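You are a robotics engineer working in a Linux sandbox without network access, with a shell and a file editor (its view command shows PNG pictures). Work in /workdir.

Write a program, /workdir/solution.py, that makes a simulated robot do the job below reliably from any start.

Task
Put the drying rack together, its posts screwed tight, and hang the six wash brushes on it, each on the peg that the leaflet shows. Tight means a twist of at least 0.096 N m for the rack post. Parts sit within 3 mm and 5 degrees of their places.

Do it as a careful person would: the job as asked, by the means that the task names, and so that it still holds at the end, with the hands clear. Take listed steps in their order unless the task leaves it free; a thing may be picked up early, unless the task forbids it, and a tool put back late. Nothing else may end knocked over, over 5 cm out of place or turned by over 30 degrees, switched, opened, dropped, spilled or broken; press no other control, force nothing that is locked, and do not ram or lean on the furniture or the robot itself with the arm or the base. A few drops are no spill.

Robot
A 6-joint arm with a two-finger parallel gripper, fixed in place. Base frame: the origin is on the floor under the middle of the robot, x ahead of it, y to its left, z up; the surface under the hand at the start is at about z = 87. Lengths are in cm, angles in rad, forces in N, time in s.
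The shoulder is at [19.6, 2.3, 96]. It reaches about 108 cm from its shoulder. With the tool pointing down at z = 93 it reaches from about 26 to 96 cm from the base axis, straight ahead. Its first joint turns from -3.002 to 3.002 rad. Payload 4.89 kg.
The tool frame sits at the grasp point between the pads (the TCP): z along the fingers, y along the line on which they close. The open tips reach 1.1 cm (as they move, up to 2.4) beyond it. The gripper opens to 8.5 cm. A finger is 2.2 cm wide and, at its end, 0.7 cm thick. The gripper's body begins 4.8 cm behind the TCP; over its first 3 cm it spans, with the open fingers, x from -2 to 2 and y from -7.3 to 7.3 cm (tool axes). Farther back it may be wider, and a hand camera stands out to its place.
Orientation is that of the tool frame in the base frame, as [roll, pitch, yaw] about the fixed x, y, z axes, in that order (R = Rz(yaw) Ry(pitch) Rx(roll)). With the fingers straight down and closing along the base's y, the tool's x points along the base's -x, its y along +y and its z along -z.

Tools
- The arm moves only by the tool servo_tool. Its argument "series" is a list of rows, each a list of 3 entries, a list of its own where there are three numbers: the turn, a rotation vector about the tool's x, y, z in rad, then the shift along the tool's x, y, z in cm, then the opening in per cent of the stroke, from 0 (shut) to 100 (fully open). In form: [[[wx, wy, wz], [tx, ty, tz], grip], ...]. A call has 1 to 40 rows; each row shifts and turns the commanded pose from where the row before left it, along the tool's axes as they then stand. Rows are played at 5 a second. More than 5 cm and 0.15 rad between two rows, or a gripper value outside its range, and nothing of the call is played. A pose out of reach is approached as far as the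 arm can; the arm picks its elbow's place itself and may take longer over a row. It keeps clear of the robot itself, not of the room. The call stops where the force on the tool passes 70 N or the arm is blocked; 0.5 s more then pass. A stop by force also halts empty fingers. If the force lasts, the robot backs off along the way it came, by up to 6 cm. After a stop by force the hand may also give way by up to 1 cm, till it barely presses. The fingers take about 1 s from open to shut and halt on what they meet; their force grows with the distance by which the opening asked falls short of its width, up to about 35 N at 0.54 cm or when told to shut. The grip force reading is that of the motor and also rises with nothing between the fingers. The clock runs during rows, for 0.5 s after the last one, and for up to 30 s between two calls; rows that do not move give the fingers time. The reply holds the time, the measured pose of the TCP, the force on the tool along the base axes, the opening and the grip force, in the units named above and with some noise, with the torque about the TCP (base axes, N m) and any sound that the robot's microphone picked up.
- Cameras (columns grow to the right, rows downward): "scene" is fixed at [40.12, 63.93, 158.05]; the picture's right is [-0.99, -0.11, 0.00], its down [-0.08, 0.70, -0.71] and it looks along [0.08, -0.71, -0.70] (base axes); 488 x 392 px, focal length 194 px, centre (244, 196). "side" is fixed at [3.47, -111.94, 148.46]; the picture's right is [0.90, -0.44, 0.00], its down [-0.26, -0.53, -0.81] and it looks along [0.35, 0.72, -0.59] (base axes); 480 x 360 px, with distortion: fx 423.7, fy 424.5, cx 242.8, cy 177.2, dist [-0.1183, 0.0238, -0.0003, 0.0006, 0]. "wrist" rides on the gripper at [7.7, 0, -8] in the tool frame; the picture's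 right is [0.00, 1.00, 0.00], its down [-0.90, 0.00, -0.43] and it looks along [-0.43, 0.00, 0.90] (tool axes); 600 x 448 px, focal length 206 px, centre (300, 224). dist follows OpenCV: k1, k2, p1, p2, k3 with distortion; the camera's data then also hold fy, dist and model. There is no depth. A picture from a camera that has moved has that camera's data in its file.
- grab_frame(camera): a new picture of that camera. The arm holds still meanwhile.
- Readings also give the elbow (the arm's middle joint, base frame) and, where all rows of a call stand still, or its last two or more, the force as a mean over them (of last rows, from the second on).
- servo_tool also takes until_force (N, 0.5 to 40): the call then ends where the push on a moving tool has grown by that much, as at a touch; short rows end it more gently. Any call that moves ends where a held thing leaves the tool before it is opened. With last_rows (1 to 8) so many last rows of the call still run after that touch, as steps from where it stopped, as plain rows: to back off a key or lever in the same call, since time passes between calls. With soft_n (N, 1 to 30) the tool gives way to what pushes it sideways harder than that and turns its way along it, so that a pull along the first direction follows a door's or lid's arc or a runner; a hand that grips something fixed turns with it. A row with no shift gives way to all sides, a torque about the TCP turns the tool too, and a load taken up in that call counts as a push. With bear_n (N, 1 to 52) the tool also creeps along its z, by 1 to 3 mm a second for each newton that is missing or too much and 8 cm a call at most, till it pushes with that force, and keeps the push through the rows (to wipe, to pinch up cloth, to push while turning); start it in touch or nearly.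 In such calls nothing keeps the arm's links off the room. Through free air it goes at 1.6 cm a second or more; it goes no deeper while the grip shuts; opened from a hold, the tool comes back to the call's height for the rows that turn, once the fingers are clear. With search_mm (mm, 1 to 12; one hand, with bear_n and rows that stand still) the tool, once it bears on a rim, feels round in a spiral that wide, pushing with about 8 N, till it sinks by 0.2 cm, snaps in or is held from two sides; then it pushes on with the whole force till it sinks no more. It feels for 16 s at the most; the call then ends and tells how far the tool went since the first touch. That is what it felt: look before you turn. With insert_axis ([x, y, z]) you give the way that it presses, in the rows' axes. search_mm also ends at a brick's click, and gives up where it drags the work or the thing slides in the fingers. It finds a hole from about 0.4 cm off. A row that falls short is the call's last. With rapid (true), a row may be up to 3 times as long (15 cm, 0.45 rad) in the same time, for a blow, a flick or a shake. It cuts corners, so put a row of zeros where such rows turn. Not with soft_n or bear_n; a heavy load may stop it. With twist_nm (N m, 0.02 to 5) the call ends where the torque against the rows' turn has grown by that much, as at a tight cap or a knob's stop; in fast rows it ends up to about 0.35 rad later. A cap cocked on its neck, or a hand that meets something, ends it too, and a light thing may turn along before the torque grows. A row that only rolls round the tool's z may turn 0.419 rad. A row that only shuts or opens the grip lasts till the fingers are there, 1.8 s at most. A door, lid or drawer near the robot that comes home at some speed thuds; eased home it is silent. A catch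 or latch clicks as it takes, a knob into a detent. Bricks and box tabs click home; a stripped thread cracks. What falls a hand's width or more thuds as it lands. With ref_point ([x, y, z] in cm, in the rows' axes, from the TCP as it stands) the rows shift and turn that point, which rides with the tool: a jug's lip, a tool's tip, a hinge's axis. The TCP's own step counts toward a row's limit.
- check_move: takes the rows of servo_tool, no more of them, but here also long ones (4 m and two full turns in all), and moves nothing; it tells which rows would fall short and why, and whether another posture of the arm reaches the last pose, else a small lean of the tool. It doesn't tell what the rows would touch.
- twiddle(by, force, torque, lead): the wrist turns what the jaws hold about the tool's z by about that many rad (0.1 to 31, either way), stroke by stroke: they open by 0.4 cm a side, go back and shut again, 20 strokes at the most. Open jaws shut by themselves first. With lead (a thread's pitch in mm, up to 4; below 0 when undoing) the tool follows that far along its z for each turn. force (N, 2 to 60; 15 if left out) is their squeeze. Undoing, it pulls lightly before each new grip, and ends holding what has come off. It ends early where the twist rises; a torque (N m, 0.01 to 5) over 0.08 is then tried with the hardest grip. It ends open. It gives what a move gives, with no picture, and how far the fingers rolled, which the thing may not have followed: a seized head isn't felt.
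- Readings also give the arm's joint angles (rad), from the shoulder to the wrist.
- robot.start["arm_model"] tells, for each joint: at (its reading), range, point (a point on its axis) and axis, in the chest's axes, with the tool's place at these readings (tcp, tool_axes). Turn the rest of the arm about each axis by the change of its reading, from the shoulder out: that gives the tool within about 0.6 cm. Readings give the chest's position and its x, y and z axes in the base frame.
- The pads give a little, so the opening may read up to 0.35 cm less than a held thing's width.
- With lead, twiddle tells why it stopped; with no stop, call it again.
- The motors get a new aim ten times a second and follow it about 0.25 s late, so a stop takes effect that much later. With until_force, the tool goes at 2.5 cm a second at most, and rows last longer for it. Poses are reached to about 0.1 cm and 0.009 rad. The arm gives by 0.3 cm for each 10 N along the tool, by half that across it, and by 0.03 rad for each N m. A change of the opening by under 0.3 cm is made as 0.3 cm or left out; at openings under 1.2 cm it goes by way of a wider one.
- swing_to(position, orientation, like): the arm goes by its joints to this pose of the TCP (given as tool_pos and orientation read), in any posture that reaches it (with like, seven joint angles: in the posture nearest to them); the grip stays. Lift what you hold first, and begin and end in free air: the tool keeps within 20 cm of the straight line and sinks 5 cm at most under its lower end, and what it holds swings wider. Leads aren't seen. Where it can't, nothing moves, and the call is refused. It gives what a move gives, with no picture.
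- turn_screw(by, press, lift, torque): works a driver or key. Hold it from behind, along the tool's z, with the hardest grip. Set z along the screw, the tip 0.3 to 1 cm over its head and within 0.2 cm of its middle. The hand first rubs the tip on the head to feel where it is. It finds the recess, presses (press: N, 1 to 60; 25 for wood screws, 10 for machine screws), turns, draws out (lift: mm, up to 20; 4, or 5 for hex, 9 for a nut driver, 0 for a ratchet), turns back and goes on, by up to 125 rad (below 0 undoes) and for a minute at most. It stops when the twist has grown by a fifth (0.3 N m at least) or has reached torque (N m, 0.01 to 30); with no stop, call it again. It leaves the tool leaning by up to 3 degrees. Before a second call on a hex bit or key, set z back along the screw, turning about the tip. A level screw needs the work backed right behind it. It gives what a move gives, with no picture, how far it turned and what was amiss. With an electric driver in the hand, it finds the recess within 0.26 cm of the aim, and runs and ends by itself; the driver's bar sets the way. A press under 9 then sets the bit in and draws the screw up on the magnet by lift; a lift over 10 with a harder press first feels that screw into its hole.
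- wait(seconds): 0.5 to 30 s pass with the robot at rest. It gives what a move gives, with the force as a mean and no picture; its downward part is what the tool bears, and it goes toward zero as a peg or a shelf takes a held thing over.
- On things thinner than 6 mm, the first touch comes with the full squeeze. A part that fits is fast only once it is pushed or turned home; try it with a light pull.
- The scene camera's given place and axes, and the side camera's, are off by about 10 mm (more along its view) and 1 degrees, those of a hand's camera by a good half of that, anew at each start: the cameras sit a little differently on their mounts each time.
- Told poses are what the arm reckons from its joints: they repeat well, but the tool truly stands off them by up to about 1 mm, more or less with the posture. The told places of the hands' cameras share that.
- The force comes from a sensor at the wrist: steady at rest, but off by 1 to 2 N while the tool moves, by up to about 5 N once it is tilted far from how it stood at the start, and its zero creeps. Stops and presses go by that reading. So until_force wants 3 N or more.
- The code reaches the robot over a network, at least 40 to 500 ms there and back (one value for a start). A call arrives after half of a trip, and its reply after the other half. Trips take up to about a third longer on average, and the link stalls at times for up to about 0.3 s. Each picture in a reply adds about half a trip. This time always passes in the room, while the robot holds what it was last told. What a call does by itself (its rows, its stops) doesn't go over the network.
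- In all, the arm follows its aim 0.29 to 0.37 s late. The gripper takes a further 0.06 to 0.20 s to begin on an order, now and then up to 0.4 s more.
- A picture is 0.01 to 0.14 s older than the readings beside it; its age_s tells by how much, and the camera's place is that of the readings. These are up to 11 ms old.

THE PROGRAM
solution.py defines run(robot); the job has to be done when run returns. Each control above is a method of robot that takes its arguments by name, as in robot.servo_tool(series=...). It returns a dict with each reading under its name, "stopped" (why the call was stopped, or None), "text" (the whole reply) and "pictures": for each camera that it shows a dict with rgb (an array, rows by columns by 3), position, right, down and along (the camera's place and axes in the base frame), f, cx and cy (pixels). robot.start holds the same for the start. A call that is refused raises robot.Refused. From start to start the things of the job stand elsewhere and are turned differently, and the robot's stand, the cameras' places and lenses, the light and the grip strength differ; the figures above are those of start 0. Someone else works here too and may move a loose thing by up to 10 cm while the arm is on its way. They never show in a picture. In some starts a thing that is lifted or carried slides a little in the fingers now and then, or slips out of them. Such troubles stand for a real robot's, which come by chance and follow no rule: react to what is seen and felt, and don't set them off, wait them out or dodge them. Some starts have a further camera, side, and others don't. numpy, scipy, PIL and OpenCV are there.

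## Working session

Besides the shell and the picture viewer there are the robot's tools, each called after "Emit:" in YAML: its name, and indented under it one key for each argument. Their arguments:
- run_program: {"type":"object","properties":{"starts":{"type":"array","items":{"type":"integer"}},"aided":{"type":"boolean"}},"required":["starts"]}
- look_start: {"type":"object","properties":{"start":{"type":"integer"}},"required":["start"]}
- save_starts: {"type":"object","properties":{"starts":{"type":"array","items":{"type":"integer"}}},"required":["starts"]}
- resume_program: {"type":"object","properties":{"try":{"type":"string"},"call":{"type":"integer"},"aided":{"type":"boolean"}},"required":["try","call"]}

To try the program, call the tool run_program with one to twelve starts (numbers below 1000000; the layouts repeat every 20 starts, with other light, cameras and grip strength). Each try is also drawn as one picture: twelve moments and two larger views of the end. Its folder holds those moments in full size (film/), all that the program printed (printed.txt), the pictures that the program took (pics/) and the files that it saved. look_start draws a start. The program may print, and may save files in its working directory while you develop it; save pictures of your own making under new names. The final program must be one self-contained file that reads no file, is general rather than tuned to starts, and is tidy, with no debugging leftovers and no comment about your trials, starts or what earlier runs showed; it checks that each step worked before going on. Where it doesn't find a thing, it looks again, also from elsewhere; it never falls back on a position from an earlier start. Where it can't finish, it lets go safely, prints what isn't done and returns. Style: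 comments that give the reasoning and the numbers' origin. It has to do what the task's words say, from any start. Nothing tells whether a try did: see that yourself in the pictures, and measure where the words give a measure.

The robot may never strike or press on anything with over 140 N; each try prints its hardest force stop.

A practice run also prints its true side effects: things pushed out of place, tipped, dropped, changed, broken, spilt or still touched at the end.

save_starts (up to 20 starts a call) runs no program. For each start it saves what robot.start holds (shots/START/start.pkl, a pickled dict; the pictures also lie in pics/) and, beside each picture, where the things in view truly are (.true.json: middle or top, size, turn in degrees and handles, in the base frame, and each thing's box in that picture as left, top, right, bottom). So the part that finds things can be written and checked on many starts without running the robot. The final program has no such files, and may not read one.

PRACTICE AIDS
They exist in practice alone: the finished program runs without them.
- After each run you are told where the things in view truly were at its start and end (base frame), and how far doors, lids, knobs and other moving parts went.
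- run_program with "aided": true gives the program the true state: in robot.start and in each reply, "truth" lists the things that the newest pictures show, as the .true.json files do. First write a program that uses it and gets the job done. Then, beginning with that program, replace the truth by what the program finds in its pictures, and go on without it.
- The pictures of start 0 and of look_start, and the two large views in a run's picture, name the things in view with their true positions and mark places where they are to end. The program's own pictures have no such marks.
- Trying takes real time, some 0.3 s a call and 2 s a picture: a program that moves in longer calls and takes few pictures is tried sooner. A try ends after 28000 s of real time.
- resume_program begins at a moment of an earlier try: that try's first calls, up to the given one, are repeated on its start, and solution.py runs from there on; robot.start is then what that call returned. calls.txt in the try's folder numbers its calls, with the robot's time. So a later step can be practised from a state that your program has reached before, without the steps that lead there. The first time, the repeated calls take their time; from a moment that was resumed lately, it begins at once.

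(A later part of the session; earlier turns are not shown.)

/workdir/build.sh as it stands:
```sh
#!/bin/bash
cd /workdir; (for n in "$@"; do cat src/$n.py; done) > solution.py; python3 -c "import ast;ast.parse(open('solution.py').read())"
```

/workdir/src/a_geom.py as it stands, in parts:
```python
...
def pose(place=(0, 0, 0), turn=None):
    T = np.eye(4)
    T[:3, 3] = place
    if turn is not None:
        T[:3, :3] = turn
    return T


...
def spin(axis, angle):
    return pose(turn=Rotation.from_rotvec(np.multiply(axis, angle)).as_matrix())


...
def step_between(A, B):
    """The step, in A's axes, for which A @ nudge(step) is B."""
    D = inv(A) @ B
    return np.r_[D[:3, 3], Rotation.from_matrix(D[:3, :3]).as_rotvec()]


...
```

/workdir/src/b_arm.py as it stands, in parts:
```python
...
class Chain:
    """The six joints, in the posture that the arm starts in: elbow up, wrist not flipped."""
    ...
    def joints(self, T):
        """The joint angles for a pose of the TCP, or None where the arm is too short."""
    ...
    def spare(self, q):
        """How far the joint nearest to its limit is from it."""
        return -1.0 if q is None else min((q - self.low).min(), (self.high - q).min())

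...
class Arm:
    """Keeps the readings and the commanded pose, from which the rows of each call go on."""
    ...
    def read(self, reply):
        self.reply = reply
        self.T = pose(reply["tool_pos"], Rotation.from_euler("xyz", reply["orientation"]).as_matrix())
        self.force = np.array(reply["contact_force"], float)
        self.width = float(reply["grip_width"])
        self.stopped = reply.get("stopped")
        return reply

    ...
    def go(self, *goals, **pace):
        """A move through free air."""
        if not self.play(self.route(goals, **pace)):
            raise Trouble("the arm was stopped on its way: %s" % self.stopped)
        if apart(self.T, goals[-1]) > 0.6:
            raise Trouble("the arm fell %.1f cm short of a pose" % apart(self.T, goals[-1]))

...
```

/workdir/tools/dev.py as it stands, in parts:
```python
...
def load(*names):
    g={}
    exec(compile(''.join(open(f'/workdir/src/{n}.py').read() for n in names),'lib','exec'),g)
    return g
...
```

Emit:
run_program:
  starts: [1,2,3,5,6,9,10,11,12,13]
  aided: true

```text
start 1: the program ran to its end; ended at 73 s after 36 calls; force stops 0; side effects: none; picture: runs/011_start1/film.png
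truly, at the start (base frame, cm): drying rack base middle [43.5, -54.7, 88.6], turned -89.0 degrees; drip dish middle [32.7, -51.1, 87.8], turned -77.0 degrees; drip dish middle [30.1, -66.1, 87.8], turned -98.0 degrees; peg rail middle [20.7, -55.8, 87.8], turned -94.0 degrees; red wash brush middle [26.5, -31.8, 88.5], turned -94.0 degrees; yellow wash brush middle [27.6, -19.6, 88.5], turned -94.0 degrees; green wash brush middle [26.3, -40.0, 88.5], turned -94.0 degrees; blue wash brush middle [27.7, -23.7, 88.5], turned -94.0 degrees; white wash brush middle [27.0, -36.0, 88.5], turned -94.0 degrees; black wash brush middle [27.8, -27.8, 88.5], turned -94.0 degrees; rack post middle [40.7, -25.4, 97.6], turned -73.0 degrees; rack post middle [42.6, -31.5, 97.6], turned -73.0 degrees; lid middle [57.0, -24.0, 103.7], turned 180.0 degrees; glass storage jar middle [57.0, -24.0, 95.2], turned 180.0 degrees; post holder middle [41.7, -28.5, 88.1], turned -73.0 degrees; brush rest middle [27.8, -29.9, 87.6], turned -94.0 degrees
truly, at the end (base frame, cm): drying rack base middle [43.5, -54.7, 88.6], turned -89.0 degrees; drip dish middle [32.7, -51.1, 87.8], turned -77.0 degrees; drip dish middle [30.1, -66.1, 87.8], turned -98.0 degrees; peg rail middle [20.7, -55.8, 87.8], turned -94.0 degrees; red wash brush middle [26.5, -31.8, 88.5], turned -94.0 degrees; yellow wash brush middle [27.6, -19.6, 88.5], turned -94.0 degrees; green wash brush middle [26.3, -40.0, 88.5], turned -94.0 degrees; blue wash brush middle [27.7, -23.7, 88.5], turned -94.0 degrees; white wash brush middle [27.0, -36.0, 88.5], turned -94.0 degrees; black wash brush middle [27.8, -27.8, 88.5], turned -94.0 degrees; rack post middle [40.7, -25.4, 97.6], turned -73.0 degrees; rack post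 middle [42.6, -31.5, 97.6], turned -73.0 degrees; brush rest middle [27.8, -29.9, 87.6], turned -94.0 degrees; post holder middle [41.7, -28.5, 88.1], turned -73.0 degrees; lid middle [57.0, -24.0, 103.7], turned 180.0 degrees; glass storage jar middle [57.0, -24.0, 95.2], turned 180.0 degrees
truly, parts that move: art cupboard drawer slides from 0 (shut) to 445 (open) mm: 0 at the start, 0 to 0 on the way, 0 at the end
leaflet [ 4.703 17.321 13.3  ] 2.000000000000014 [42.0, 19.3, 26.5] 0

start 2: the program ran to its end; ended at 64 s after 32 calls; force stops 0; side effects: none; picture: runs/011_start2/film.png
truly, at the start (base frame, cm): drying rack base middle [54.7, -66.8, 88.6], turned -96.0 degrees; drip dish middle [43.3, -60.8, 87.8], turned -103.0 degrees; drip dish middle [44.8, -73.8, 87.8], turned -92.0 degrees; peg rail middle [32.7, -66.9, 87.8], turned -89.0 degrees; red wash brush middle [36.2, -38.1, 88.5], turned -102.0 degrees; yellow wash brush middle [38.9, -26.1, 88.5], turned -102.0 degrees; green wash brush middle [34.9, -46.2, 88.5], turned -102.0 degrees; blue wash brush middle [38.5, -30.2, 88.5], turned -102.0 degrees; white wash brush middle [36.2, -42.2, 88.5], turned -102.0 degrees; black wash brush middle [38.1, -34.2, 88.5], turned -102.0 degrees; rack post middle [55.0, -39.7, 97.6], turned -117.0 degrees; rack post middle [52.1, -45.4, 97.6], turned -117.0 degrees; brush rest middle [37.8, -36.3, 87.6], turned -102.0 degrees; lid middle [67.0, -34.0, 103.7], turned 180.0 degrees; post holder middle [53.6, -42.6, 88.1], turned -117.0 degrees; glass storage jar middle [67.0, -34.0, 95.2], turned 180.0 degrees
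truly, at the end (base frame, cm): drying rack base middle [54.7, -66.8, 88.6], turned -96.0 degrees; drip dish middle [43.3, -60.8, 87.8], turned -103.0 degrees; drip dish middle [44.8, -73.8, 87.8], turned -92.0 degrees; peg rail middle [32.7, -66.9, 87.8], turned -89.0 degrees; red wash brush middle [36.2, -38.1, 88.5], turned -102.0 degrees; yellow wash brush middle [38.9, -26.1, 88.5], turned -102.0 degrees; green wash brush middle [34.9, -46.2, 88.5], turned -102.0 degrees; blue wash brush middle [38.5, -30.2, 88.5], turned -102.0 degrees; white wash brush middle [36.2, -42.2, 88.5], turned -102.0 degrees; black wash brush middle [38.1, -34.2, 88.5], turned -102.0 degrees; rack post middle [55.0, -39.7, 97.6], turned -117.0 degrees; rack post middle [52.1, -45.4, 97.6], turned -117.0 degrees; lid middle [67.0, -34.0, 103.7], turned 180.0 degrees; brush rest middle [37.8, -36.3, 87.6], turned -102.0 degrees; post holder middle [53.6, -42.6, 88.1], turned -117.0 degrees; glass storage jar middle [67.0, -34.0, 95.2], turned 180.0 degrees
truly, parts that move: art cupboard drawer slides from 0 (shut) to 445 (open) mm: 0 at the start, 0 to 0 on the way, 0 at the end
skip (0, -6, 1) -90 25 32 -100.0
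skip (0, -6, 1) -90 25 18 -100.0
leaflet [-2.128 17.373 13.3  ] 6.000000000000014 [42.0, 19.3, 26.5] 0

start 3: the program crashed; ended at 6 s after 5 calls; force stops 0; side effects: none; picture: runs/011_start3/film.png
truly, at the start (base frame, cm): drying rack base middle [47.2, -70.2, 88.6], turned -99.0 degrees; drip dish middle [35.9, -57.8, 87.8], turned -96.0 degrees; drip dish middle [35.7, -74.0, 87.8], turned -83.0 degrees; peg rail middle [27.8, -73.6, 87.8], turned -89.0 degrees; red wash brush middle [32.6, -40.4, 88.5], turned -89.0 degrees; yellow wash brush middle [32.7, -28.1, 88.5], turned -89.0 degrees; green wash brush middle [33.1, -48.6, 88.5], turned -89.0 degrees; blue wash brush middle [33.1, -32.2, 88.5], turned -89.0 degrees; white wash brush middle [33.4, -44.5, 88.5], turned -89.0 degrees; black wash brush middle [33.6, -36.3, 88.5], turned -89.0 degrees; rack post middle [45.3, -34.4, 97.6], turned -86.0 degrees; rack post middle [45.7, -40.7, 97.6], turned -86.0 degrees; brush rest middle [33.8, -38.3, 87.6], turned -89.0 degrees; post holder middle [45.5, -37.5, 88.1], turned -86.0 degrees; lid middle [62.0, -34.0, 103.7], turned 180.0 degrees; glass storage jar middle [62.0, -34.0, 95.2], turned 180.0 degrees
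truly, at the end (base frame, cm): drying rack base middle [47.2, -70.2, 88.6], turned -99.0 degrees; drip dish middle [35.9, -57.8, 87.8], turned -96.0 degrees; drip dish middle [35.7, -74.0, 87.8], turned -83.0 degrees; peg rail middle [27.8, -73.6, 87.8], turned -89.0 degrees; red wash brush middle [32.6, -40.4, 88.5], turned -89.0 degrees; yellow wash brush middle [32.7, -28.1, 88.5], turned -89.0 degrees; green wash brush middle [33.1, -48.6, 88.5], turned -89.0 degrees; blue wash brush middle [33.1, -32.2, 88.5], turned -89.0 degrees; white wash brush middle [33.4, -44.5, 88.5], turned -89.0 degrees; black wash brush middle [33.6, -36.3, 88.5], turned -89.0 degrees; rack post middle [45.3, -34.4, 97.6], turned -86.0 degrees; rack post middle [45.7, -40.7, 97.6], turned -86.0 degrees; lid middle [62.0, -34.0, 103.7], turned 180.0 degrees; brush rest middle [33.8, -38.3, 87.6], turned -89.0 degrees; post holder middle [45.5, -37.5, 88.1], turned -86.0 degrees
Traceback (most recent call last):
  File "solution.py", line 741, in run
    a.go(T); shot(a,'sweep')
    ~~~~^^^
  File "solution.py", line 232, in go
    raise Trouble("the arm fell %.1f cm short of a pose" % apart(self.T, goals[-1]))
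<run_path>.Trouble: the arm fell 3.5 cm short of a pose

start 5: the program crashed; ended at 1 s after 1 calls; force stops 0; side effects: none; picture: runs/011_start5/film.png
truly, at the start (base frame, cm): drying rack base middle [43.4, -64.3, 88.6], turned 80.0 degrees; drip dish middle [31.4, -56.3, 87.8], turned -100.0 degrees; drip dish middle [31.0, -71.3, 87.8], turned -89.0 degrees; peg rail middle [22.2, -60.9, 87.8], turned 100.0 degrees; red wash brush middle [27.8, -36.9, 88.5], turned -81.0 degrees; yellow wash brush middle [26.1, -24.7, 88.5], turned -81.0 degrees; green wash brush middle [29.4, -45.0, 88.5], turned -81.0 degrees; blue wash brush middle [27.1, -28.7, 88.5], turned -81.0 degrees; white wash brush middle [29.2, -40.8, 88.5], turned -81.0 degrees; black wash brush middle [28.1, -32.7, 88.5], turned -81.0 degrees; rack post middle [42.8, -28.8, 97.6], turned -96.0 degrees; rack post middle [42.2, -35.2, 97.6], turned -96.0 degrees; brush rest middle [28.6, -34.7, 87.6], turned -81.0 degrees
truly, at the end (base frame, cm): drying rack base middle [43.4, -64.3, 88.6], turned 80.0 degrees; drip dish middle [31.4, -56.3, 87.8], turned -100.0 degrees; drip dish middle [31.0, -71.3, 87.8], turned -89.0 degrees; peg rail middle [22.2, -60.9, 87.8], turned 100.0 degrees; red wash brush middle [27.8, -36.9, 88.5], turned -81.0 degrees; yellow wash brush middle [26.1, -24.7, 88.5], turned -81.0 degrees; green wash brush middle [29.4, -45.0, 88.5], turned -81.0 degrees; blue wash brush middle [27.1, -28.7, 88.5], turned -81.0 degrees; white wash brush middle [29.2, -40.8, 88.5], turned -81.0 degrees; black wash brush middle [28.1, -32.7, 88.5], turned -81.0 degrees; rack post middle [42.8, -28.8, 97.6], turned -96.0 degrees; rack post middle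 [42.2, -35.2, 97.6], turned -96.0 degrees; brush rest middle [28.6, -34.7, 87.6], turned -81.0 degrees
Traceback (most recent call last):
  File "solution.py", line 736, in run
    a.go(pose((*a.T[:2,3],128),a.T[:3,:3])); shot(a,'raised')
    ~~~~^^^^^^^^^^^^^^^^^^^^^^^^^^^^^^^^^^^
  File "solution.py", line 232, in go
    raise Trouble("the arm fell %.1f cm short of a pose" % apart(self.T, goals[-1]))
<run_path>.Trouble: the arm fell 6.0 cm short of a pose

start 6: the program ran to its end; ended at 64 s after 34 calls; force stops 0; side effects: none; picture: runs/011_start6/film.png
truly, at the start (base frame, cm): drying rack base middle [55.6, -58.3, 88.6], turned -92.0 degrees; drip dish middle [39.8, -49.2, 87.8], turned -77.0 degrees; drip dish middle [44.9, -63.1, 87.8], turned -78.0 degrees; peg rail middle [30.7, -56.9, 87.8], turned 95.0 degrees; red wash brush middle [35.3, -30.2, 88.5], turned -95.0 degrees; yellow wash brush middle [36.6, -18.0, 88.5], turned -95.0 degrees; green wash brush middle [34.9, -38.4, 88.5], turned -95.0 degrees; blue wash brush middle [36.6, -22.1, 88.5], turned -95.0 degrees; white wash brush middle [35.7, -34.4, 88.5], turned -95.0 degrees; black wash brush middle [36.6, -26.2, 88.5], turned -95.0 degrees; rack post middle [56.5, -31.5, 97.6], turned -113.0 degrees; rack post middle [54.0, -37.4, 97.6], turned -113.0 degrees; lid middle [67.0, -24.0, 103.7], turned -180.0 degrees; glass storage jar middle [67.0, -24.0, 95.2], turned -180.0 degrees; post holder middle [55.3, -34.5, 88.1], turned -113.0 degrees; brush rest middle [36.6, -28.3, 87.6], turned -95.0 degrees
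truly, at the end (base frame, cm): drying rack base middle [55.6, -58.3, 88.6], turned -92.0 degrees; drip dish middle [39.8, -49.2, 87.8], turned -77.0 degrees; drip dish middle [44.9, -63.1, 87.8], turned -78.0 degrees; peg rail middle [30.7, -56.9, 87.8], turned 95.0 degrees; red wash brush middle [35.3, -30.2, 88.5], turned -95.0 degrees; yellow wash brush middle [36.6, -18.0, 88.5], turned -95.0 degrees; green wash brush middle [34.9, -38.4, 88.5], turned -95.0 degrees; blue wash brush middle [36.6, -22.1, 88.5], turned -95.0 degrees; white wash brush middle [35.7, -34.4, 88.5], turned -95.0 degrees; black wash brush middle [36.6, -26.2, 88.5], turned -95.0 degrees; rack post middle [56.5, -31.5, 97.6], turned -113.0 degrees; rack post middle [54.0, -37.4, 97.6], turned -113.0 degrees; brush rest middle [36.6, -28.3, 87.6], turned -95.0 degrees; lid middle [67.0, -24.0, 103.7], turned -180.0 degrees; post holder middle [55.3, -34.5, 88.1], turned -113.0 degrees; glass storage jar middle [67.0, -24.0, 95.2], turned -180.0 degrees
truly, parts that move: art cupboard drawer slides from 0 (shut) to 445 (open) mm: 0 at the start, 0 to 0 on the way, 0 at the end
skip (0, -6, 1) -90 25 32 -100.0
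leaflet [-2.382 16.627 13.3  ] 2.0 [42.0, 19.3, 26.5] 0

start 9: the program crashed; ended at 7 s after 5 calls; force stops 0; side effects: none; picture: runs/011_start9/film.png
truly, at the start (base frame, cm): drying rack base middle [35.3, -63.2, 88.6], turned -134.0 degrees; drip dish middle [34.9, -47.2, 87.8], turned -117.0 degrees; drip dish middle [24.7, -56.1, 87.8], turned -126.0 degrees; peg rail middle [21.4, -45.6, 87.8], turned -125.0 degrees; red wash brush middle [43.0, -30.0, 88.5], turned -134.0 degrees; yellow wash brush middle [51.6, -21.3, 88.5], turned -134.0 degrees; green wash brush middle [37.6, -36.2, 88.5], turned -134.0 degrees; blue wash brush middle [49.1, -24.5, 88.5], turned -134.0 degrees; white wash brush middle [40.7, -33.5, 88.5], turned -134.0 degrees; black wash brush middle [46.5, -27.7, 88.5], turned -134.0 degrees; rack post middle [51.1, -44.6, 97.6], turned -105.0 degrees; rack post middle [49.4, -50.8, 97.6], turned -105.0 degrees; brush rest middle [45.3, -29.4, 87.6], turned -134.0 degrees; post holder middle [50.3, -47.7, 88.1], turned -105.0 degrees; lid middle [69.3, -46.7, 103.7], turned 135.0 degrees; glass storage jar middle [69.3, -46.7, 95.2], turned 135.0 degrees
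truly, at the end (base frame, cm): drying rack base middle [35.3, -63.2, 88.6], turned -134.0 degrees; drip dish middle [34.9, -47.2, 87.8], turned -117.0 degrees; drip dish middle [24.7, -56.1, 87.8], turned -126.0 degrees; peg rail middle [21.4, -45.6, 87.8], turned -125.0 degrees; red wash brush middle [43.0, -30.0, 88.5], turned -134.0 degrees; yellow wash brush middle [51.6, -21.3, 88.5], turned -134.0 degrees; green wash brush middle [37.6, -36.2, 88.5], turned -134.0 degrees; blue wash brush middle [49.1, -24.5, 88.5], turned -134.0 degrees; white wash brush middle [40.7, -33.5, 88.5], turned -134.0 degrees; black wash brush middle [46.5, -27.7, 88.5], turned -134.0 degrees; rack post middle [51.1, -44.6, 97.6], turned -105.0 degrees; rack post middle [49.4, -50.8, 97.6], turned -105.0 degrees
Traceback (most recent call last):
  File "solution.py", line 741, in run
    a.go(T); shot(a,'sweep')
    ~~~~^^^
  File "solution.py", line 232, in go
    raise Trouble("the arm fell %.1f cm short of a pose" % apart(self.T, goals[-1]))
<run_path>.Trouble: the arm fell 2.1 cm short of a pose

start 10: the program ran to its end; ended at 46 s after 28 calls; force stops 0; side effects: none; picture: runs/011_start10/film.png
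truly, at the start (base frame, cm): drying rack base middle [78.5, -29.7, 88.6], turned -92.0 degrees; drip dish middle [65.8, -17.3, 87.8], turned -89.0 degrees; drip dish middle [66.3, -36.5, 87.8], turned 86.0 degrees; peg rail middle [57.9, -29.9, 87.8], turned -85.0 degrees; red wash brush middle [63.0, 1.4, 88.5], turned -88.0 degrees; yellow wash brush middle [62.8, 13.7, 88.5], turned -88.0 degrees; green wash brush middle [63.7, -6.8, 88.5], turned -88.0 degrees; blue wash brush middle [63.4, 9.6, 88.5], turned -88.0 degrees; white wash brush middle [64.0, -2.7, 88.5], turned -88.0 degrees; black wash brush middle [63.9, 5.5, 88.5], turned -88.0 degrees; rack post middle [80.2, 5.5, 97.6], turned -122.0 degrees; rack post middle [76.9, 0.1, 97.6], turned -122.0 degrees; brush rest middle [64.2, 3.5, 87.6], turned -88.0 degrees
truly, at the end (base frame, cm): drying rack base middle [78.5, -29.7, 88.6], turned -92.0 degrees; drip dish middle [65.8, -17.3, 87.8], turned -89.0 degrees; drip dish middle [66.3, -36.5, 87.8], turned 86.0 degrees; peg rail middle [57.9, -29.9, 87.8], turned -85.0 degrees; red wash brush middle [63.0, 1.4, 88.5], turned -88.0 degrees; yellow wash brush middle [62.8, 13.7, 88.5], turned -88.0 degrees; green wash brush middle [63.7, -6.8, 88.5], turned -88.0 degrees; blue wash brush middle [63.4, 9.6, 88.5], turned -88.0 degrees; white wash brush middle [64.0, -2.7, 88.5], turned -88.0 degrees; black wash brush middle [63.9, 5.5, 88.5], turned -88.0 degrees; rack post middle [80.2, 5.5, 97.6], turned -122.0 degrees; rack post middle [76.9, 0.1, 97.6], turned -122.0 degrees; brush rest middle [64.2, 3.5, 87.6], turned -88.0 degrees; post holder middle [78.5, 2.8, 88.1], turned -122.0 degrees; lid middle [92.0, 6.0, 103.7], turned 180.0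 degrees; glass storage jar middle [92.0, 6.0, 95.2], turned 180.0 degrees
truly, parts that move: art cupboard drawer slides from 0 (shut) to 445 (open) mm: 0 at the start, 0 to 0 on the way, 0 at the end
skip (0, -6, 1) -90 25 32 -100.0
skip (0, -6, 1) 60 0 32 -100.0
skip (0, -6, 1) -90 25 18 -100.0
leaflet [-6.007 17.301 13.3  ] 4.0 [42.0, 19.3, 26.5] 0

start 11: the program ran to its end; ended at 69 s after 34 calls; force stops 0; side effects: none; picture: runs/011_start11/film.png
truly, at the start (base frame, cm): drying rack base middle [78.8, -24.4, 88.6], turned 97.0 degrees; drip dish middle [67.7, -20.5, 87.8], turned -87.0 degrees; drip dish middle [67.6, -36.4, 87.8], turned -90.0 degrees; peg rail middle [57.9, -25.9, 87.8], turned -100.0 degrees; red wash brush middle [60.5, 0.9, 88.5], turned -84.0 degrees; yellow wash brush middle [59.5, 13.2, 88.5], turned -84.0 degrees; green wash brush middle [61.7, -7.2, 88.5], turned -84.0 degrees; blue wash brush middle [60.3, 9.1, 88.5], turned -84.0 degrees; white wash brush middle [61.7, -3.1, 88.5], turned -84.0 degrees; black wash brush middle [61.1, 5.1, 88.5], turned -84.0 degrees; rack post middle [76.3, 3.3, 97.6], turned -94.0 degrees; rack post middle [75.9, -3.1, 97.6], turned -94.0 degrees; brush rest middle [61.5, 3.1, 87.6], turned -84.0 degrees; post holder middle [76.1, 0.1, 88.1], turned -94.0 degrees; art cupboard drawer middle [72.7, -20.0, 73.9], slid to 0.0 (shut 0.0, open 44.5); dropper middle [70.0, -48.0, 87.7], turned -160.0 degrees
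truly, at the end (base frame, cm): drying rack base middle [78.8, -24.4, 88.6], turned 97.0 degrees; drip dish middle [67.7, -20.5, 87.8], turned -87.0 degrees; drip dish middle [67.6, -36.4, 87.8], turned -90.0 degrees; peg rail middle [57.9, -25.9, 87.8], turned -100.0 degrees; red wash brush middle [60.5, 0.9, 88.5], turned -84.0 degrees; yellow wash brush middle [59.5, 13.2, 88.5], turned -84.0 degrees; green wash brush middle [61.7, -7.2, 88.5], turned -84.0 degrees; blue wash brush middle [60.3, 9.1, 88.5], turned -84.0 degrees; white wash brush middle [61.7, -3.1, 88.5], turned -84.0 degrees; black wash brush middle [61.1, 5.1, 88.5], turned -84.0 degrees; rack post middle [76.3, 3.3, 97.6], turned -94.0 degrees; rack post middle [75.9, -3.1, 97.6], turned -94.0 degrees; brush rest middle [61.5, 3.1, 87.6], turned -84.0 degrees; post holder middle [76.1, 0.1, 88.1], turned -94.0 degrees; lid middle [92.0, 6.0, 103.7], turned 180.0 degrees; glass storage jar middle [92.0, 6.0, 95.2], turned 180.0 degrees
truly, parts that move: art cupboard drawer slides from 0 (shut) to 445 (open) mm: 0 at the start, 0 to 0 on the way, 0 at the end
skip (0, -6, 1) -90 25 32 -100.0
leaflet [ 4.339 18.106 13.3  ] -6.999999999999986 [42.0, 19.3, 26.5] 0

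start 12: the program ran to its end; ended at 48 s after 30 calls; force stops 0; side effects: none; picture: runs/011_start12/film.png
truly, at the start (base frame, cm): drying rack base middle [38.0, -68.4, 88.6], turned -137.0 degrees; drip dish middle [36.2, -53.5, 87.8], turned 28.0 degrees; drip dish middle [24.1, -65.8, 87.8], turned -129.0 degrees; peg rail middle [24.3, -48.7, 87.8], turned 56.0 degrees; red wash brush middle [46.8, -35.9, 88.5], turned -127.0 degrees; yellow wash brush middle [54.4, -26.2, 88.5], turned -127.0 degrees; green wash brush middle [42.2, -42.7, 88.5], turned -127.0 degrees; blue wash brush middle [52.2, -29.7, 88.5], turned -127.0 degrees; white wash brush middle [45.0, -39.7, 88.5], turned -127.0 degrees; black wash brush middle [50.1, -33.3, 88.5], turned -127.0 degrees; rack post middle [56.7, -46.0, 97.6], turned -109.0 degrees; rack post middle [54.6, -52.0, 97.6], turned -109.0 degrees; brush rest middle [49.0, -35.0, 87.6], turned -127.0 degrees; post holder middle [55.6, -49.0, 88.1], turned -109.0 degrees; lid middle [69.3, -53.7, 103.7], turned 135.0 degrees; glass storage jar middle [69.3, -53.7, 95.2], turned 135.0 degrees
truly, at the end (base frame, cm): drying rack base middle [38.0, -68.4, 88.6], turned -137.0 degrees; drip dish middle [36.2, -53.5, 87.8], turned 28.0 degrees; drip dish middle [24.1, -65.8, 87.8], turned -129.0 degrees; peg rail middle [24.3, -48.7, 87.8], turned 56.0 degrees; red wash brush middle [46.8, -35.9, 88.5], turned -127.0 degrees; yellow wash brush middle [54.4, -26.2, 88.5], turned -127.0 degrees; green wash brush middle [42.2, -42.7, 88.5], turned -127.0 degrees; blue wash brush middle [52.2, -29.7, 88.5], turned -127.0 degrees; white wash brush middle [45.0, -39.7, 88.5], turned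 -127.0 degrees; black wash brush middle [50.1, -33.3, 88.5], turned -127.0 degrees; rack post middle [56.7, -46.0, 97.6], turned -109.0 degrees; rack post middle [54.6, -52.0, 97.6], turned -109.0 degrees; brush rest middle [49.0, -35.0, 87.6], turned -127.0 degrees; lid middle [69.3, -53.7, 103.7], turned 135.0 degrees; post holder middle [55.6, -49.0, 88.1], turned -109.0 degrees; glass storage jar middle [69.3, -53.7, 95.2], turned 135.0 degrees
truly, parts that move: art cupboard drawer slides from 0 (shut) to 445 (open) mm: 0 at the start, 0 to 0 on the way, 0 at the end
skip (0, -6, 1) -90 25 32 -100.0
skip (0, -6, 1) 60 0 32 -100.0
leaflet [-0.592 16.96  13.3  ] 2.0 [42.0, 19.3, 26.5] 0

start 13: the program crashed; ended at 1 s after 1 calls; force stops 0; side effects: none; picture: runs/011_start13/film.png
truly, at the start (base frame, cm): drying rack base middle [47.7, -51.3, 88.6], turned -91.0 degrees; drip dish middle [37.1, -49.8, 87.8], turned -111.0 degrees; drip dish middle [37.9, -64.9, 87.8], turned -86.0 degrees; peg rail middle [26.9, -55.7, 87.8], turned 81.0 degrees; red wash brush middle [33.7, -27.1, 88.5], turned -91.0 degrees; yellow wash brush middle [34.3, -14.9, 88.5], turned -91.0 degrees; green wash brush middle [33.9, -35.4, 88.5], turned -91.0 degrees; blue wash brush middle [34.5, -19.0, 88.5], turned -91.0 degrees; white wash brush middle [34.4, -31.3, 88.5], turned -91.0 degrees; black wash brush middle [34.8, -23.1, 88.5], turned -91.0 degrees; rack post middle [48.8, -25.0, 97.6], turned -86.0 degrees; rack post middle [49.3, -31.4, 97.6], turned -86.0 degrees
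truly, at the end (base frame, cm): drying rack base middle [47.7, -51.3, 88.6], turned -91.0 degrees; drip dish middle [37.1, -49.8, 87.8], turned -111.0 degrees; drip dish middle [37.9, -64.9, 87.8], turned -86.0 degrees; peg rail middle [26.9, -55.7, 87.8], turned 81.0 degrees; red wash brush middle [33.7, -27.1, 88.5], turned -91.0 degrees; yellow wash brush middle [34.3, -14.9, 88.5], turned -91.0 degrees; green wash brush middle [33.9, -35.4, 88.5], turned -91.0 degrees; blue wash brush middle [34.5, -19.0, 88.5], turned -91.0 degrees; white wash brush middle [34.4, -31.3, 88.5], turned -91.0 degrees; black wash brush middle [34.8, -23.1, 88.5], turned -91.0 degrees; rack post middle [48.8, -25.0, 97.6], turned -86.0 degrees; rack post middle [49.3, -31.4, 97.6], turned -86.0 degrees
Traceback (most recent call last):
  File "solution.py", line 736, in run
    a.go(pose((*a.T[:2,3],128),a.T[:3,:3])); shot(a,'raised')
    ~~~~^^^^^^^^^^^^^^^^^^^^^^^^^^^^^^^^^^^
  File "solution.py", line 232, in go
    raise Trouble("the arm fell %.1f cm short of a pose" % apart(self.T, goals[-1]))
<run_path>.Trouble: the arm fell 6.6 cm short of a pose
```

```bash
cd /workdir && cat > tools/t5.py <<'EOF'
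from dev import *
L=load('a_geom','b_arm'); globals().update(L)
for s in range(20):
    st=pickle.load(open(f'shots/{s}/start.pkl','rb'))
    c=Chain(st); T=pose(st['tool_pos'],Rotation.from_euler('xyz',st['orientation']).as_matrix())
    T2=T.copy(); T2[2,3]=128
    print(s,st['tool_pos'],np.array(st['joint angles'])[[0,1,3,4,5,6]],c.joints(T),c.joints(T2),c.foot)
print(c.low,c.high,c.hand,c.upper,c.fore,c.wrist_side,c.wrist_link)
EOF
python3 tools/t5.py; cat runs/011_start5/calls.txt runs/011_start3/calls.txt; ls runs/011_start5
```

```text
0 [25.68, -35.31, 121.04] [-1.4   -0.243  1.609  1.367  1.571 -1.4  ] [-1.4   -0.243  1.608  1.365  1.571 -1.401] [-1.4   -0.195  1.386  1.191  1.571 -1.401] [ 6.    0.02 95.99]
1 [47.5, -22.84, 111.77] [-0.789 -0.087  1.717  1.632  1.573 -0.789] [-0.79  -0.088  1.719  1.632  1.57  -0.79 ] [-0.79  -0.031  1.244  1.214  1.57  -0.79 ] [ 6.01  0.   95.99]
2 [31.9, -30.48, 117.58] [-1.208 -0.267  1.716  1.449  1.571 -1.208] [-1.208 -0.268  1.717  1.449  1.571 -1.209] [-1.208 -0.207  1.396  1.19   1.571 -1.209] [ 6.01  0.   96.03]
3 [30.12, -37.91, 119.66] [-1.307 -0.14   1.562  1.424  1.571 -1.306] [-1.307 -0.14   1.563  1.424  1.571 -1.305] [-1.307 -0.09   1.299  1.21   1.571 -1.305] [ 6.   -0.01 96.01]
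4 [40.91, -38.32, 119.38] [-1.094  0.028  1.412  1.442  1.571 -1.093] [-1.093  0.028  1.412  1.441  1.571 -1.093] [-1.093  0.08   1.13   1.211  1.571 -1.093] [ 6.    0.   95.99]
5 [5.99, -47.27, 113.98] [-1.859 -0.091  1.667  1.574  1.571 -1.859] [-1.858 -0.091  1.665  1.575  1.571 -1.858] [-1.858 -0.033  1.246  1.213  1.571 -1.858] [ 5.99  0.01 96.  ]
6 [50.51, -24.34, 118.36] [-0.768 -0.003  1.47   1.468  1.571 -0.77 ] [-0.769 -0.003  1.471  1.47   1.572 -0.77 ] [-0.769  0.051  1.162  1.215  1.572 -0.77 ] [ 6.02  0.01 96.01]
7 [45.3, -20.15, 113.26] [-0.78  -0.168  1.751  1.583  1.573 -0.778] [-0.781 -0.169  1.751  1.583  1.57  -0.779] [-0.781 -0.108  1.315  1.208  1.57  -0.779] [ 6.01 -0.02 96.  ]
8 [59.1, -15.45, 112.28] [-0.529  0.106  1.511  1.616  1.571 -0.527] [-0.528  0.106  1.51   1.616  1.57  -0.527] [-0.528  0.169  1.028  1.197  1.57  -0.527] [ 5.99  0.   96.  ]
9 [43.03, -25.69, 113.55] [-0.908 -0.147  1.724  1.578  1.571 -0.908] [-0.909 -0.145  1.724  1.578  1.571 -0.909] [-0.909 -0.085  1.295  1.209  1.571 -0.909] [ 6.  0. 96.]
10 [46.14, -18.0, 111.5] [-0.731 -0.171  1.799  1.628  1.571 -0.731] [-0.731 -0.172  1.798  1.627  1.57  -0.732] [-0.731 -0.112  1.319  1.207  1.57  -0.732] [ 6.02  0.   96.  ]
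11 [53.86, -15.66, 112.11] [-0.585 -0.016  1.642  1.628  1.571 -0.585] [-0.586 -0.015  1.642  1.628  1.572 -0.585] [-0.586  0.042  1.172  1.215  1.572 -0.585] [ 6.  0. 96.]
12 [33.39, -45.02, 118.88] [-1.281  0.047  1.405  1.454  1.569 -1.283] [-1.282  0.047  1.405  1.454  1.573 -1.284] [-1.282  0.101  1.107  1.209  1.573 -1.284] [ 5.99  0.   96.  ]
13 [-0.78, -51.62, 114.81] [-1.962  0.024  1.532  1.559  1.571 -1.96 ] [-1.961  0.025  1.533  1.56   1.57  -1.959] [-1.961  0.084  1.126  1.212  1.57  -1.959] [ 6.  0. 96.]
14 [-5.0, -55.8, 121.63] [-2.004  0.162  1.204  1.368  1.571 -2.002] [-2.003  0.163  1.204  1.367  1.571 -2.002] [-2.003  0.212  0.975  1.187  1.571 -2.002] [ 6.    0.01 95.99]
15 [-9.12, -77.05, 113.69] [-1.936  0.784  0.482  1.264  1.571 -1.937] [-1.936  0.784  0.481  1.263  1.57  -1.938] None [ 6.01 -0.01 96.  ]
16 [29.29, -47.8, 114.18] [-1.372  0.054  1.518  1.571  1.571 -1.374] [-1.372  0.054  1.517  1.57   1.571 -1.373] [-1.372  0.115  1.09   1.204  1.571 -1.373] [ 5.99  0.   95.99]
17 [49.47, -26.33, 118.77] [-0.812  0.002  1.454  1.457  1.571 -0.812] [-0.811  0.002  1.455  1.457  1.57  -0.812] [-0.811  0.054  1.158  1.213  1.57  -0.812] [ 5.99 -0.02 96.01]
18 [22.92, -48.44, 121.0] [-1.499  0.021  1.377  1.398  1.571 -1.499] [-1.499  0.021  1.377  1.399  1.571 -1.498] [-1.499  0.067  1.144  1.211  1.571 -1.498] [ 6.01  0.01 95.99]
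19 [29.09, -40.85, 114.3] [-1.346 -0.099  1.665  1.566  1.571 -1.346] [-1.346 -0.1    1.666  1.566  1.571 -1.346] [-1.346 -0.042  1.254  1.213  1.571 -1.346] [ 6.02  0.   96.  ]
[-2.967 -1.658  0.035 -1.152 -2.967 -3.054] [2.967 1.955 2.862 4.765 2.967 3.054] 24.205005778567283 42.50188338462371 39.19440383878533 13.401376999999997 10.008591427838727
1 1.3 s servo_tool
1 1.6 s servo_tool
2 1.7 s grab_frame
3 4.1 s servo_tool
4 4.2 s grab_frame
5 6.2 s servo_tool
calls.txt
film
film.png
pics
printed.txt
solution.py
```

```bash
cd /workdir && cat > src/y7.py <<'EOF'
def run(robot):
    a=Arm(robot); st=robot.start
    T=pose((*a.T[:2,3],128),a.T[:3,:3])
    for i in range(3):
        try: a.go(T)
        except Trouble as e: print(e)
        print(a.reply['text'],a.aim[:3,3])
        a.read(robot.wait(seconds=1)); print(a.T[:3,3])
        a.aim=a.T.copy()
EOF
./build.sh a_geom b_arm c_vision d_parts e_room x_exp y7
```

```text
(no output)
```

Emit:
run_program:
  starts: [13]
  aided: true

```text
start 13: the program ran to its end; ended at 9 s after 6 calls; force stops 0; side effects: none; picture: runs/012_start13/film.png
truly, at the start (base frame, cm): drying rack base middle [47.7, -51.3, 88.6], turned -91.0 degrees; drip dish middle [37.1, -49.8, 87.8], turned -111.0 degrees; drip dish middle [37.9, -64.9, 87.8], turned -86.0 degrees; peg rail middle [26.9, -55.7, 87.8], turned 81.0 degrees; red wash brush middle [33.7, -27.1, 88.5], turned -91.0 degrees; yellow wash brush middle [34.3, -14.9, 88.5], turned -91.0 degrees; green wash brush middle [33.9, -35.4, 88.5], turned -91.0 degrees; blue wash brush middle [34.5, -19.0, 88.5], turned -91.0 degrees; white wash brush middle [34.4, -31.3, 88.5], turned -91.0 degrees; black wash brush middle [34.8, -23.1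, 88.5], turned -91.0 degrees; rack post middle [48.8, -25.0, 97.6], turned -86.0 degrees; rack post middle [49.3, -31.4, 97.6], turned -86.0 degrees
truly, at the end (base frame, cm): drying rack base middle [47.7, -51.3, 88.6], turned -91.0 degrees; drip dish middle [37.1, -49.8, 87.8], turned -111.0 degrees; drip dish middle [37.9, -64.9, 87.8], turned -86.0 degrees; peg rail middle [26.9, -55.7, 87.8], turned 81.0 degrees; red wash brush middle [33.7, -27.1, 88.5], turned -91.0 degrees; yellow wash brush middle [34.3, -14.9, 88.5], turned -91.0 degrees; green wash brush middle [33.9, -35.4, 88.5], turned -91.0 degrees; blue wash brush middle [34.5, -19.0, 88.5], turned -91.0 degrees; white wash brush middle [34.4, -31.3, 88.5], turned -91.0 degrees; black wash brush middle [34.8, -23.1, 88.5], turned -91.0 degrees; rack post middle [48.8, -25.0, 97.6], turned -86.0 degrees; rack post middle [49.3, -31.4, 97.6], turned -86.0 degrees
the arm fell 6.6 cm short of a pose
time: 1.4
tool_pos: [-0.76, -51.6, 121.42]
orientation: [-3.14, -0.002, 3.14]
contact_force: [0.0, -0.3, -0.8]
ft_torque: [0.02, -0.01, -0.01]
grip_width: 8.51
finger_force: 0.0
joint angles: [-1.962, 0.04, 0.0, 1.347, 1.389, 1.571, -1.96]
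elbow: [6.01, -1.81, 138.49]
out of reach, approached as far as the arm can: row 3 (row 3: the arm would meet the robot's body; short by 1.3 cm and 0.0 rad)
joints allow a turn about the tool's z of: [0.0, -1.047]
chest position: [-0.0, -0.0, 96.0]
chest axes: [[1.0, 0.0, 0.0], [0.0, 1.0, 0.0], [0.0, 0.0, 1.0]] [ -0.78 -51.62 121.48]
[ -0.77 -51.61 121.4 ]
the arm fell 6.6 cm short of a pose
time: 4.0
tool_pos: [-0.77, -51.61, 121.4]
orientation: [-3.14, -0.002, 3.14]
contact_force: [-0.2, -0.9, -1.3]
ft_torque: [0.1, -0.04, -0.01]
grip_width: 8.51
finger_force: 0.0
joint angles: [-1.962, 0.04, 0.0, 1.347, 1.389, 1.571, -1.96]
elbow: [6.01, -1.81, 138.49]
out of reach, approached as far as the arm can: row 1 (row 1: the arm would meet the robot's body; short by 2.2 cm and 0.0 rad)
joints allow a turn about the tool's z of: [0.0, -1.047]
chest position: [-0.0, -0.0, 96.0]
chest axes: [[1.0, 0.0, 0.0], [0.0, 1.0, 0.0], [0.0, 0.0, 1.0]] [ -0.78 -51.62 121.46]
[ -0.77 -51.61 121.4 ]
the arm fell 6.6 cm short of a pose
time: 6.8
tool_pos: [-0.77, -51.61, 121.4]
orientation: [-3.14, -0.002, 3.14]
contact_force: [0.2, -0.3, -1.3]
ft_torque: [0.02, 0.02, -0.01]
grip_width: 8.51
finger_force: 0.0
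joint angles: [-1.962, 0.04, 0.0, 1.347, 1.389, 1.571, -1.96]
elbow: [6.01, -1.81, 138.49]
out of reach, approached as far as the arm can: row 1 (row 1: the arm would meet the robot's body; short by 2.2 cm and 0.0 rad)
joints allow a turn about the tool's z of: [0.0, -1.047]
chest position: [-0.0, -0.0, 96.0]
chest axes: [[1.0, 0.0, 0.0], [0.0, 1.0, 0.0], [0.0, 0.0, 1.0]] [ -0.78 -51.62 121.46]
[ -0.77 -51.61 121.4 ]
```

```bash
cd /workdir && python3 - <<'EOF'
import pickle,cv2,numpy as np
ims=[]
for s in (0,3,5,9,13,15):
    st=pickle.load(open(f'shots/{s}/start.pkl','rb')); p=st['pictures']['scene']
    print(s,np.round(p['position'],1),np.round(p['along'],2),p['f'],list(st['pictures']))
    im=cv2.resize(p['rgb'][:,:,::-1],(600,480),interpolation=cv2.INTER_CUBIC); im=(255*(im/255)**.7).astype(np.uint8); cv2.putText(im,str(s),(5,20),0,.7,(0,255,255),2); ims.append(im)
cv2.imwrite('my/s.png',np.vstack([np.hstack(ims[:3]),np.hstack(ims[3:])]))
print(st['arm_model'])
EOF
```

```text
0 [ 40.1  63.9 158. ] [ 0.08 -0.71 -0.7 ] 193.5 ['scene', 'wrist', 'side']
3 [  5.8 -64.3 142.1] [ 0.49  0.44 -0.75] 169.9 ['scene', 'wrist', 'side']
5 [ 21.8 -64.5 141.8] [-0.11  0.35 -0.93] 163.5 ['scene', 'wrist', 'side']
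9 [  5.9 -50.  142. ] [ 0.62 -0.02 -0.78] 215.9 ['scene', 'wrist', 'side']
13 [  5.3 -64.  142.1] [ 0.2   0.68 -0.71] 163.5 ['scene', 'wrist', 'side']
15 [ 39.4 -64.7 141.8] [-0.4   0.23 -0.89] 163.5 ['scene', 'wrist', 'side']
{'at': [-1.93574, 0.78383, 0.0, 0.48101, 1.26327, 1.57149, -1.93784], 'range': [[-2.96706, 2.96706], [-1.65806, 1.95477], [0.0, 0.0], [0.03491, 2.86234], [-1.15192, 4.76475], [-2.96706, 2.96706], [-3.05433, 3.05433]], 'point': [[6.0, 0.0, 0.0], [18.89, -4.92, 0.0], [18.89, -4.92, 0.0], [-4.05, -28.28, 30.1], [-17.39, -63.2, 41.91], [-5.53, -67.73, 41.91], [-9.1, -77.06, 31.89]], 'axis': [[0.0, 0.0, 1.0], [0.9342, -0.3568, 0.0], [0.0, 0.0, 0.0], [0.9342, -0.3568, 0.0], [-0.9342, 0.3568, 0.0], [0.3568, 0.9342, 0.0015], [-0.0001, 0.0017, -1.0]], 'slides': [False, False, False, False, False, False, False], 'tcp': [-9.1, -77.03, 17.69], 'tool_axes': [[-1.0, -0.0021, 0.0001], [-0.0021, 1.0, 0.0017], [-0.0001, 0.0017, -1.0]]}
```

View /workdir/my/s.png

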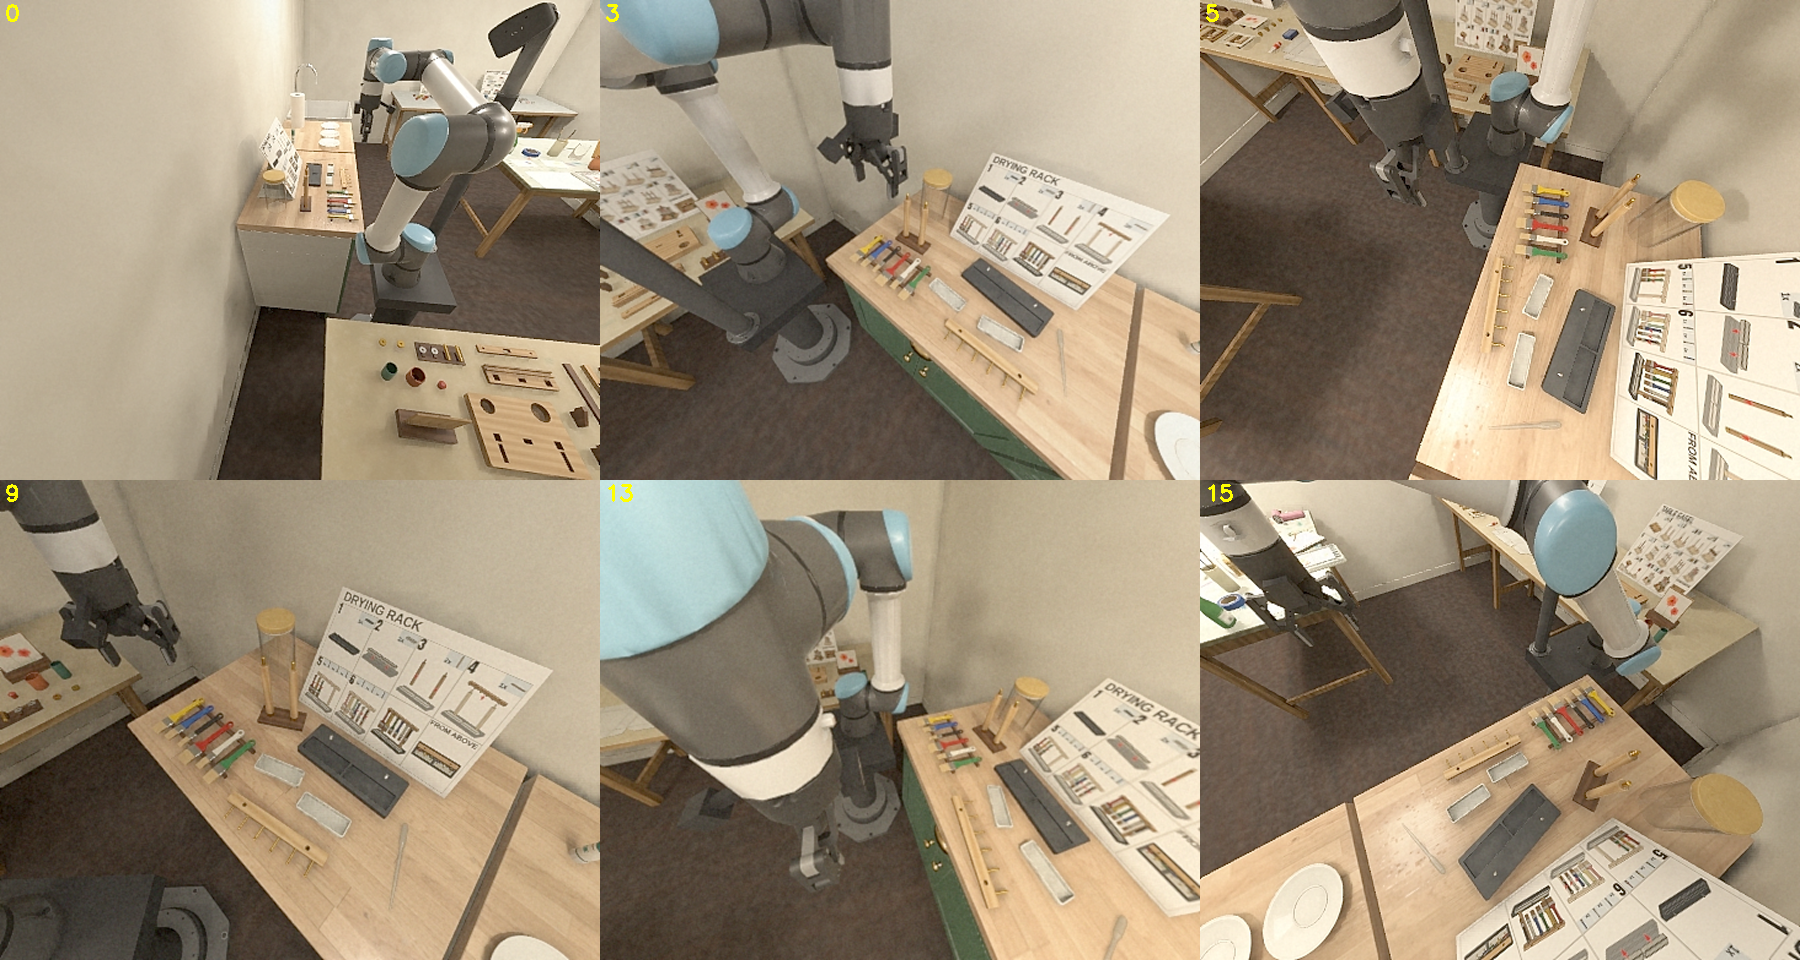

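```bash
cd /workdir && cat > src/y7.py <<'EOF'
def run(robot):
    a=Arm(robot); st=robot.start
    def row(A,B):
        s=step_between(A,B); return [s[3:].tolist(),s[:3].tolist(),100]
    R=a.T[:3,:3]
    r=robot.check_move(series=[row(a.T,pose((0,-52,128),R))]); print(r)
    r=robot.check_move(series=[row(a.T,pose((30,-52,118),R))]); print(r)
    out=[]
    for x in range(-30,41,10):
        line=''
        for y in range(-20,-81,-10):
            P=[a.T,pose((30,-45,100),R)]+[pose((x,y,z),R) for z in range(92,140,2)]
            ok=[a.chain.spare(a.chain.joints(p))>0.02 for p in P]
            n=ok.index(False) if False in ok else len(P); P=P[:n]
            if n<3: line+='   --   '; continue
            r=robot.check_move(series=[row(A,B) for A,B in zip(P,P[1:])])
            out.append((x,y,[p[2,3] for p in P[1:]],r['text']))
    pickle.dump(out,open('probe.pkl','wb'))
    for i in range(3): a.go(pose((30,-45,112),R@spin(X,0.4*i)[:3,:3])); 
EOF
./build.sh a_geom b_arm c_vision d_parts e_room x_exp y7
```

```text
(no output)
```

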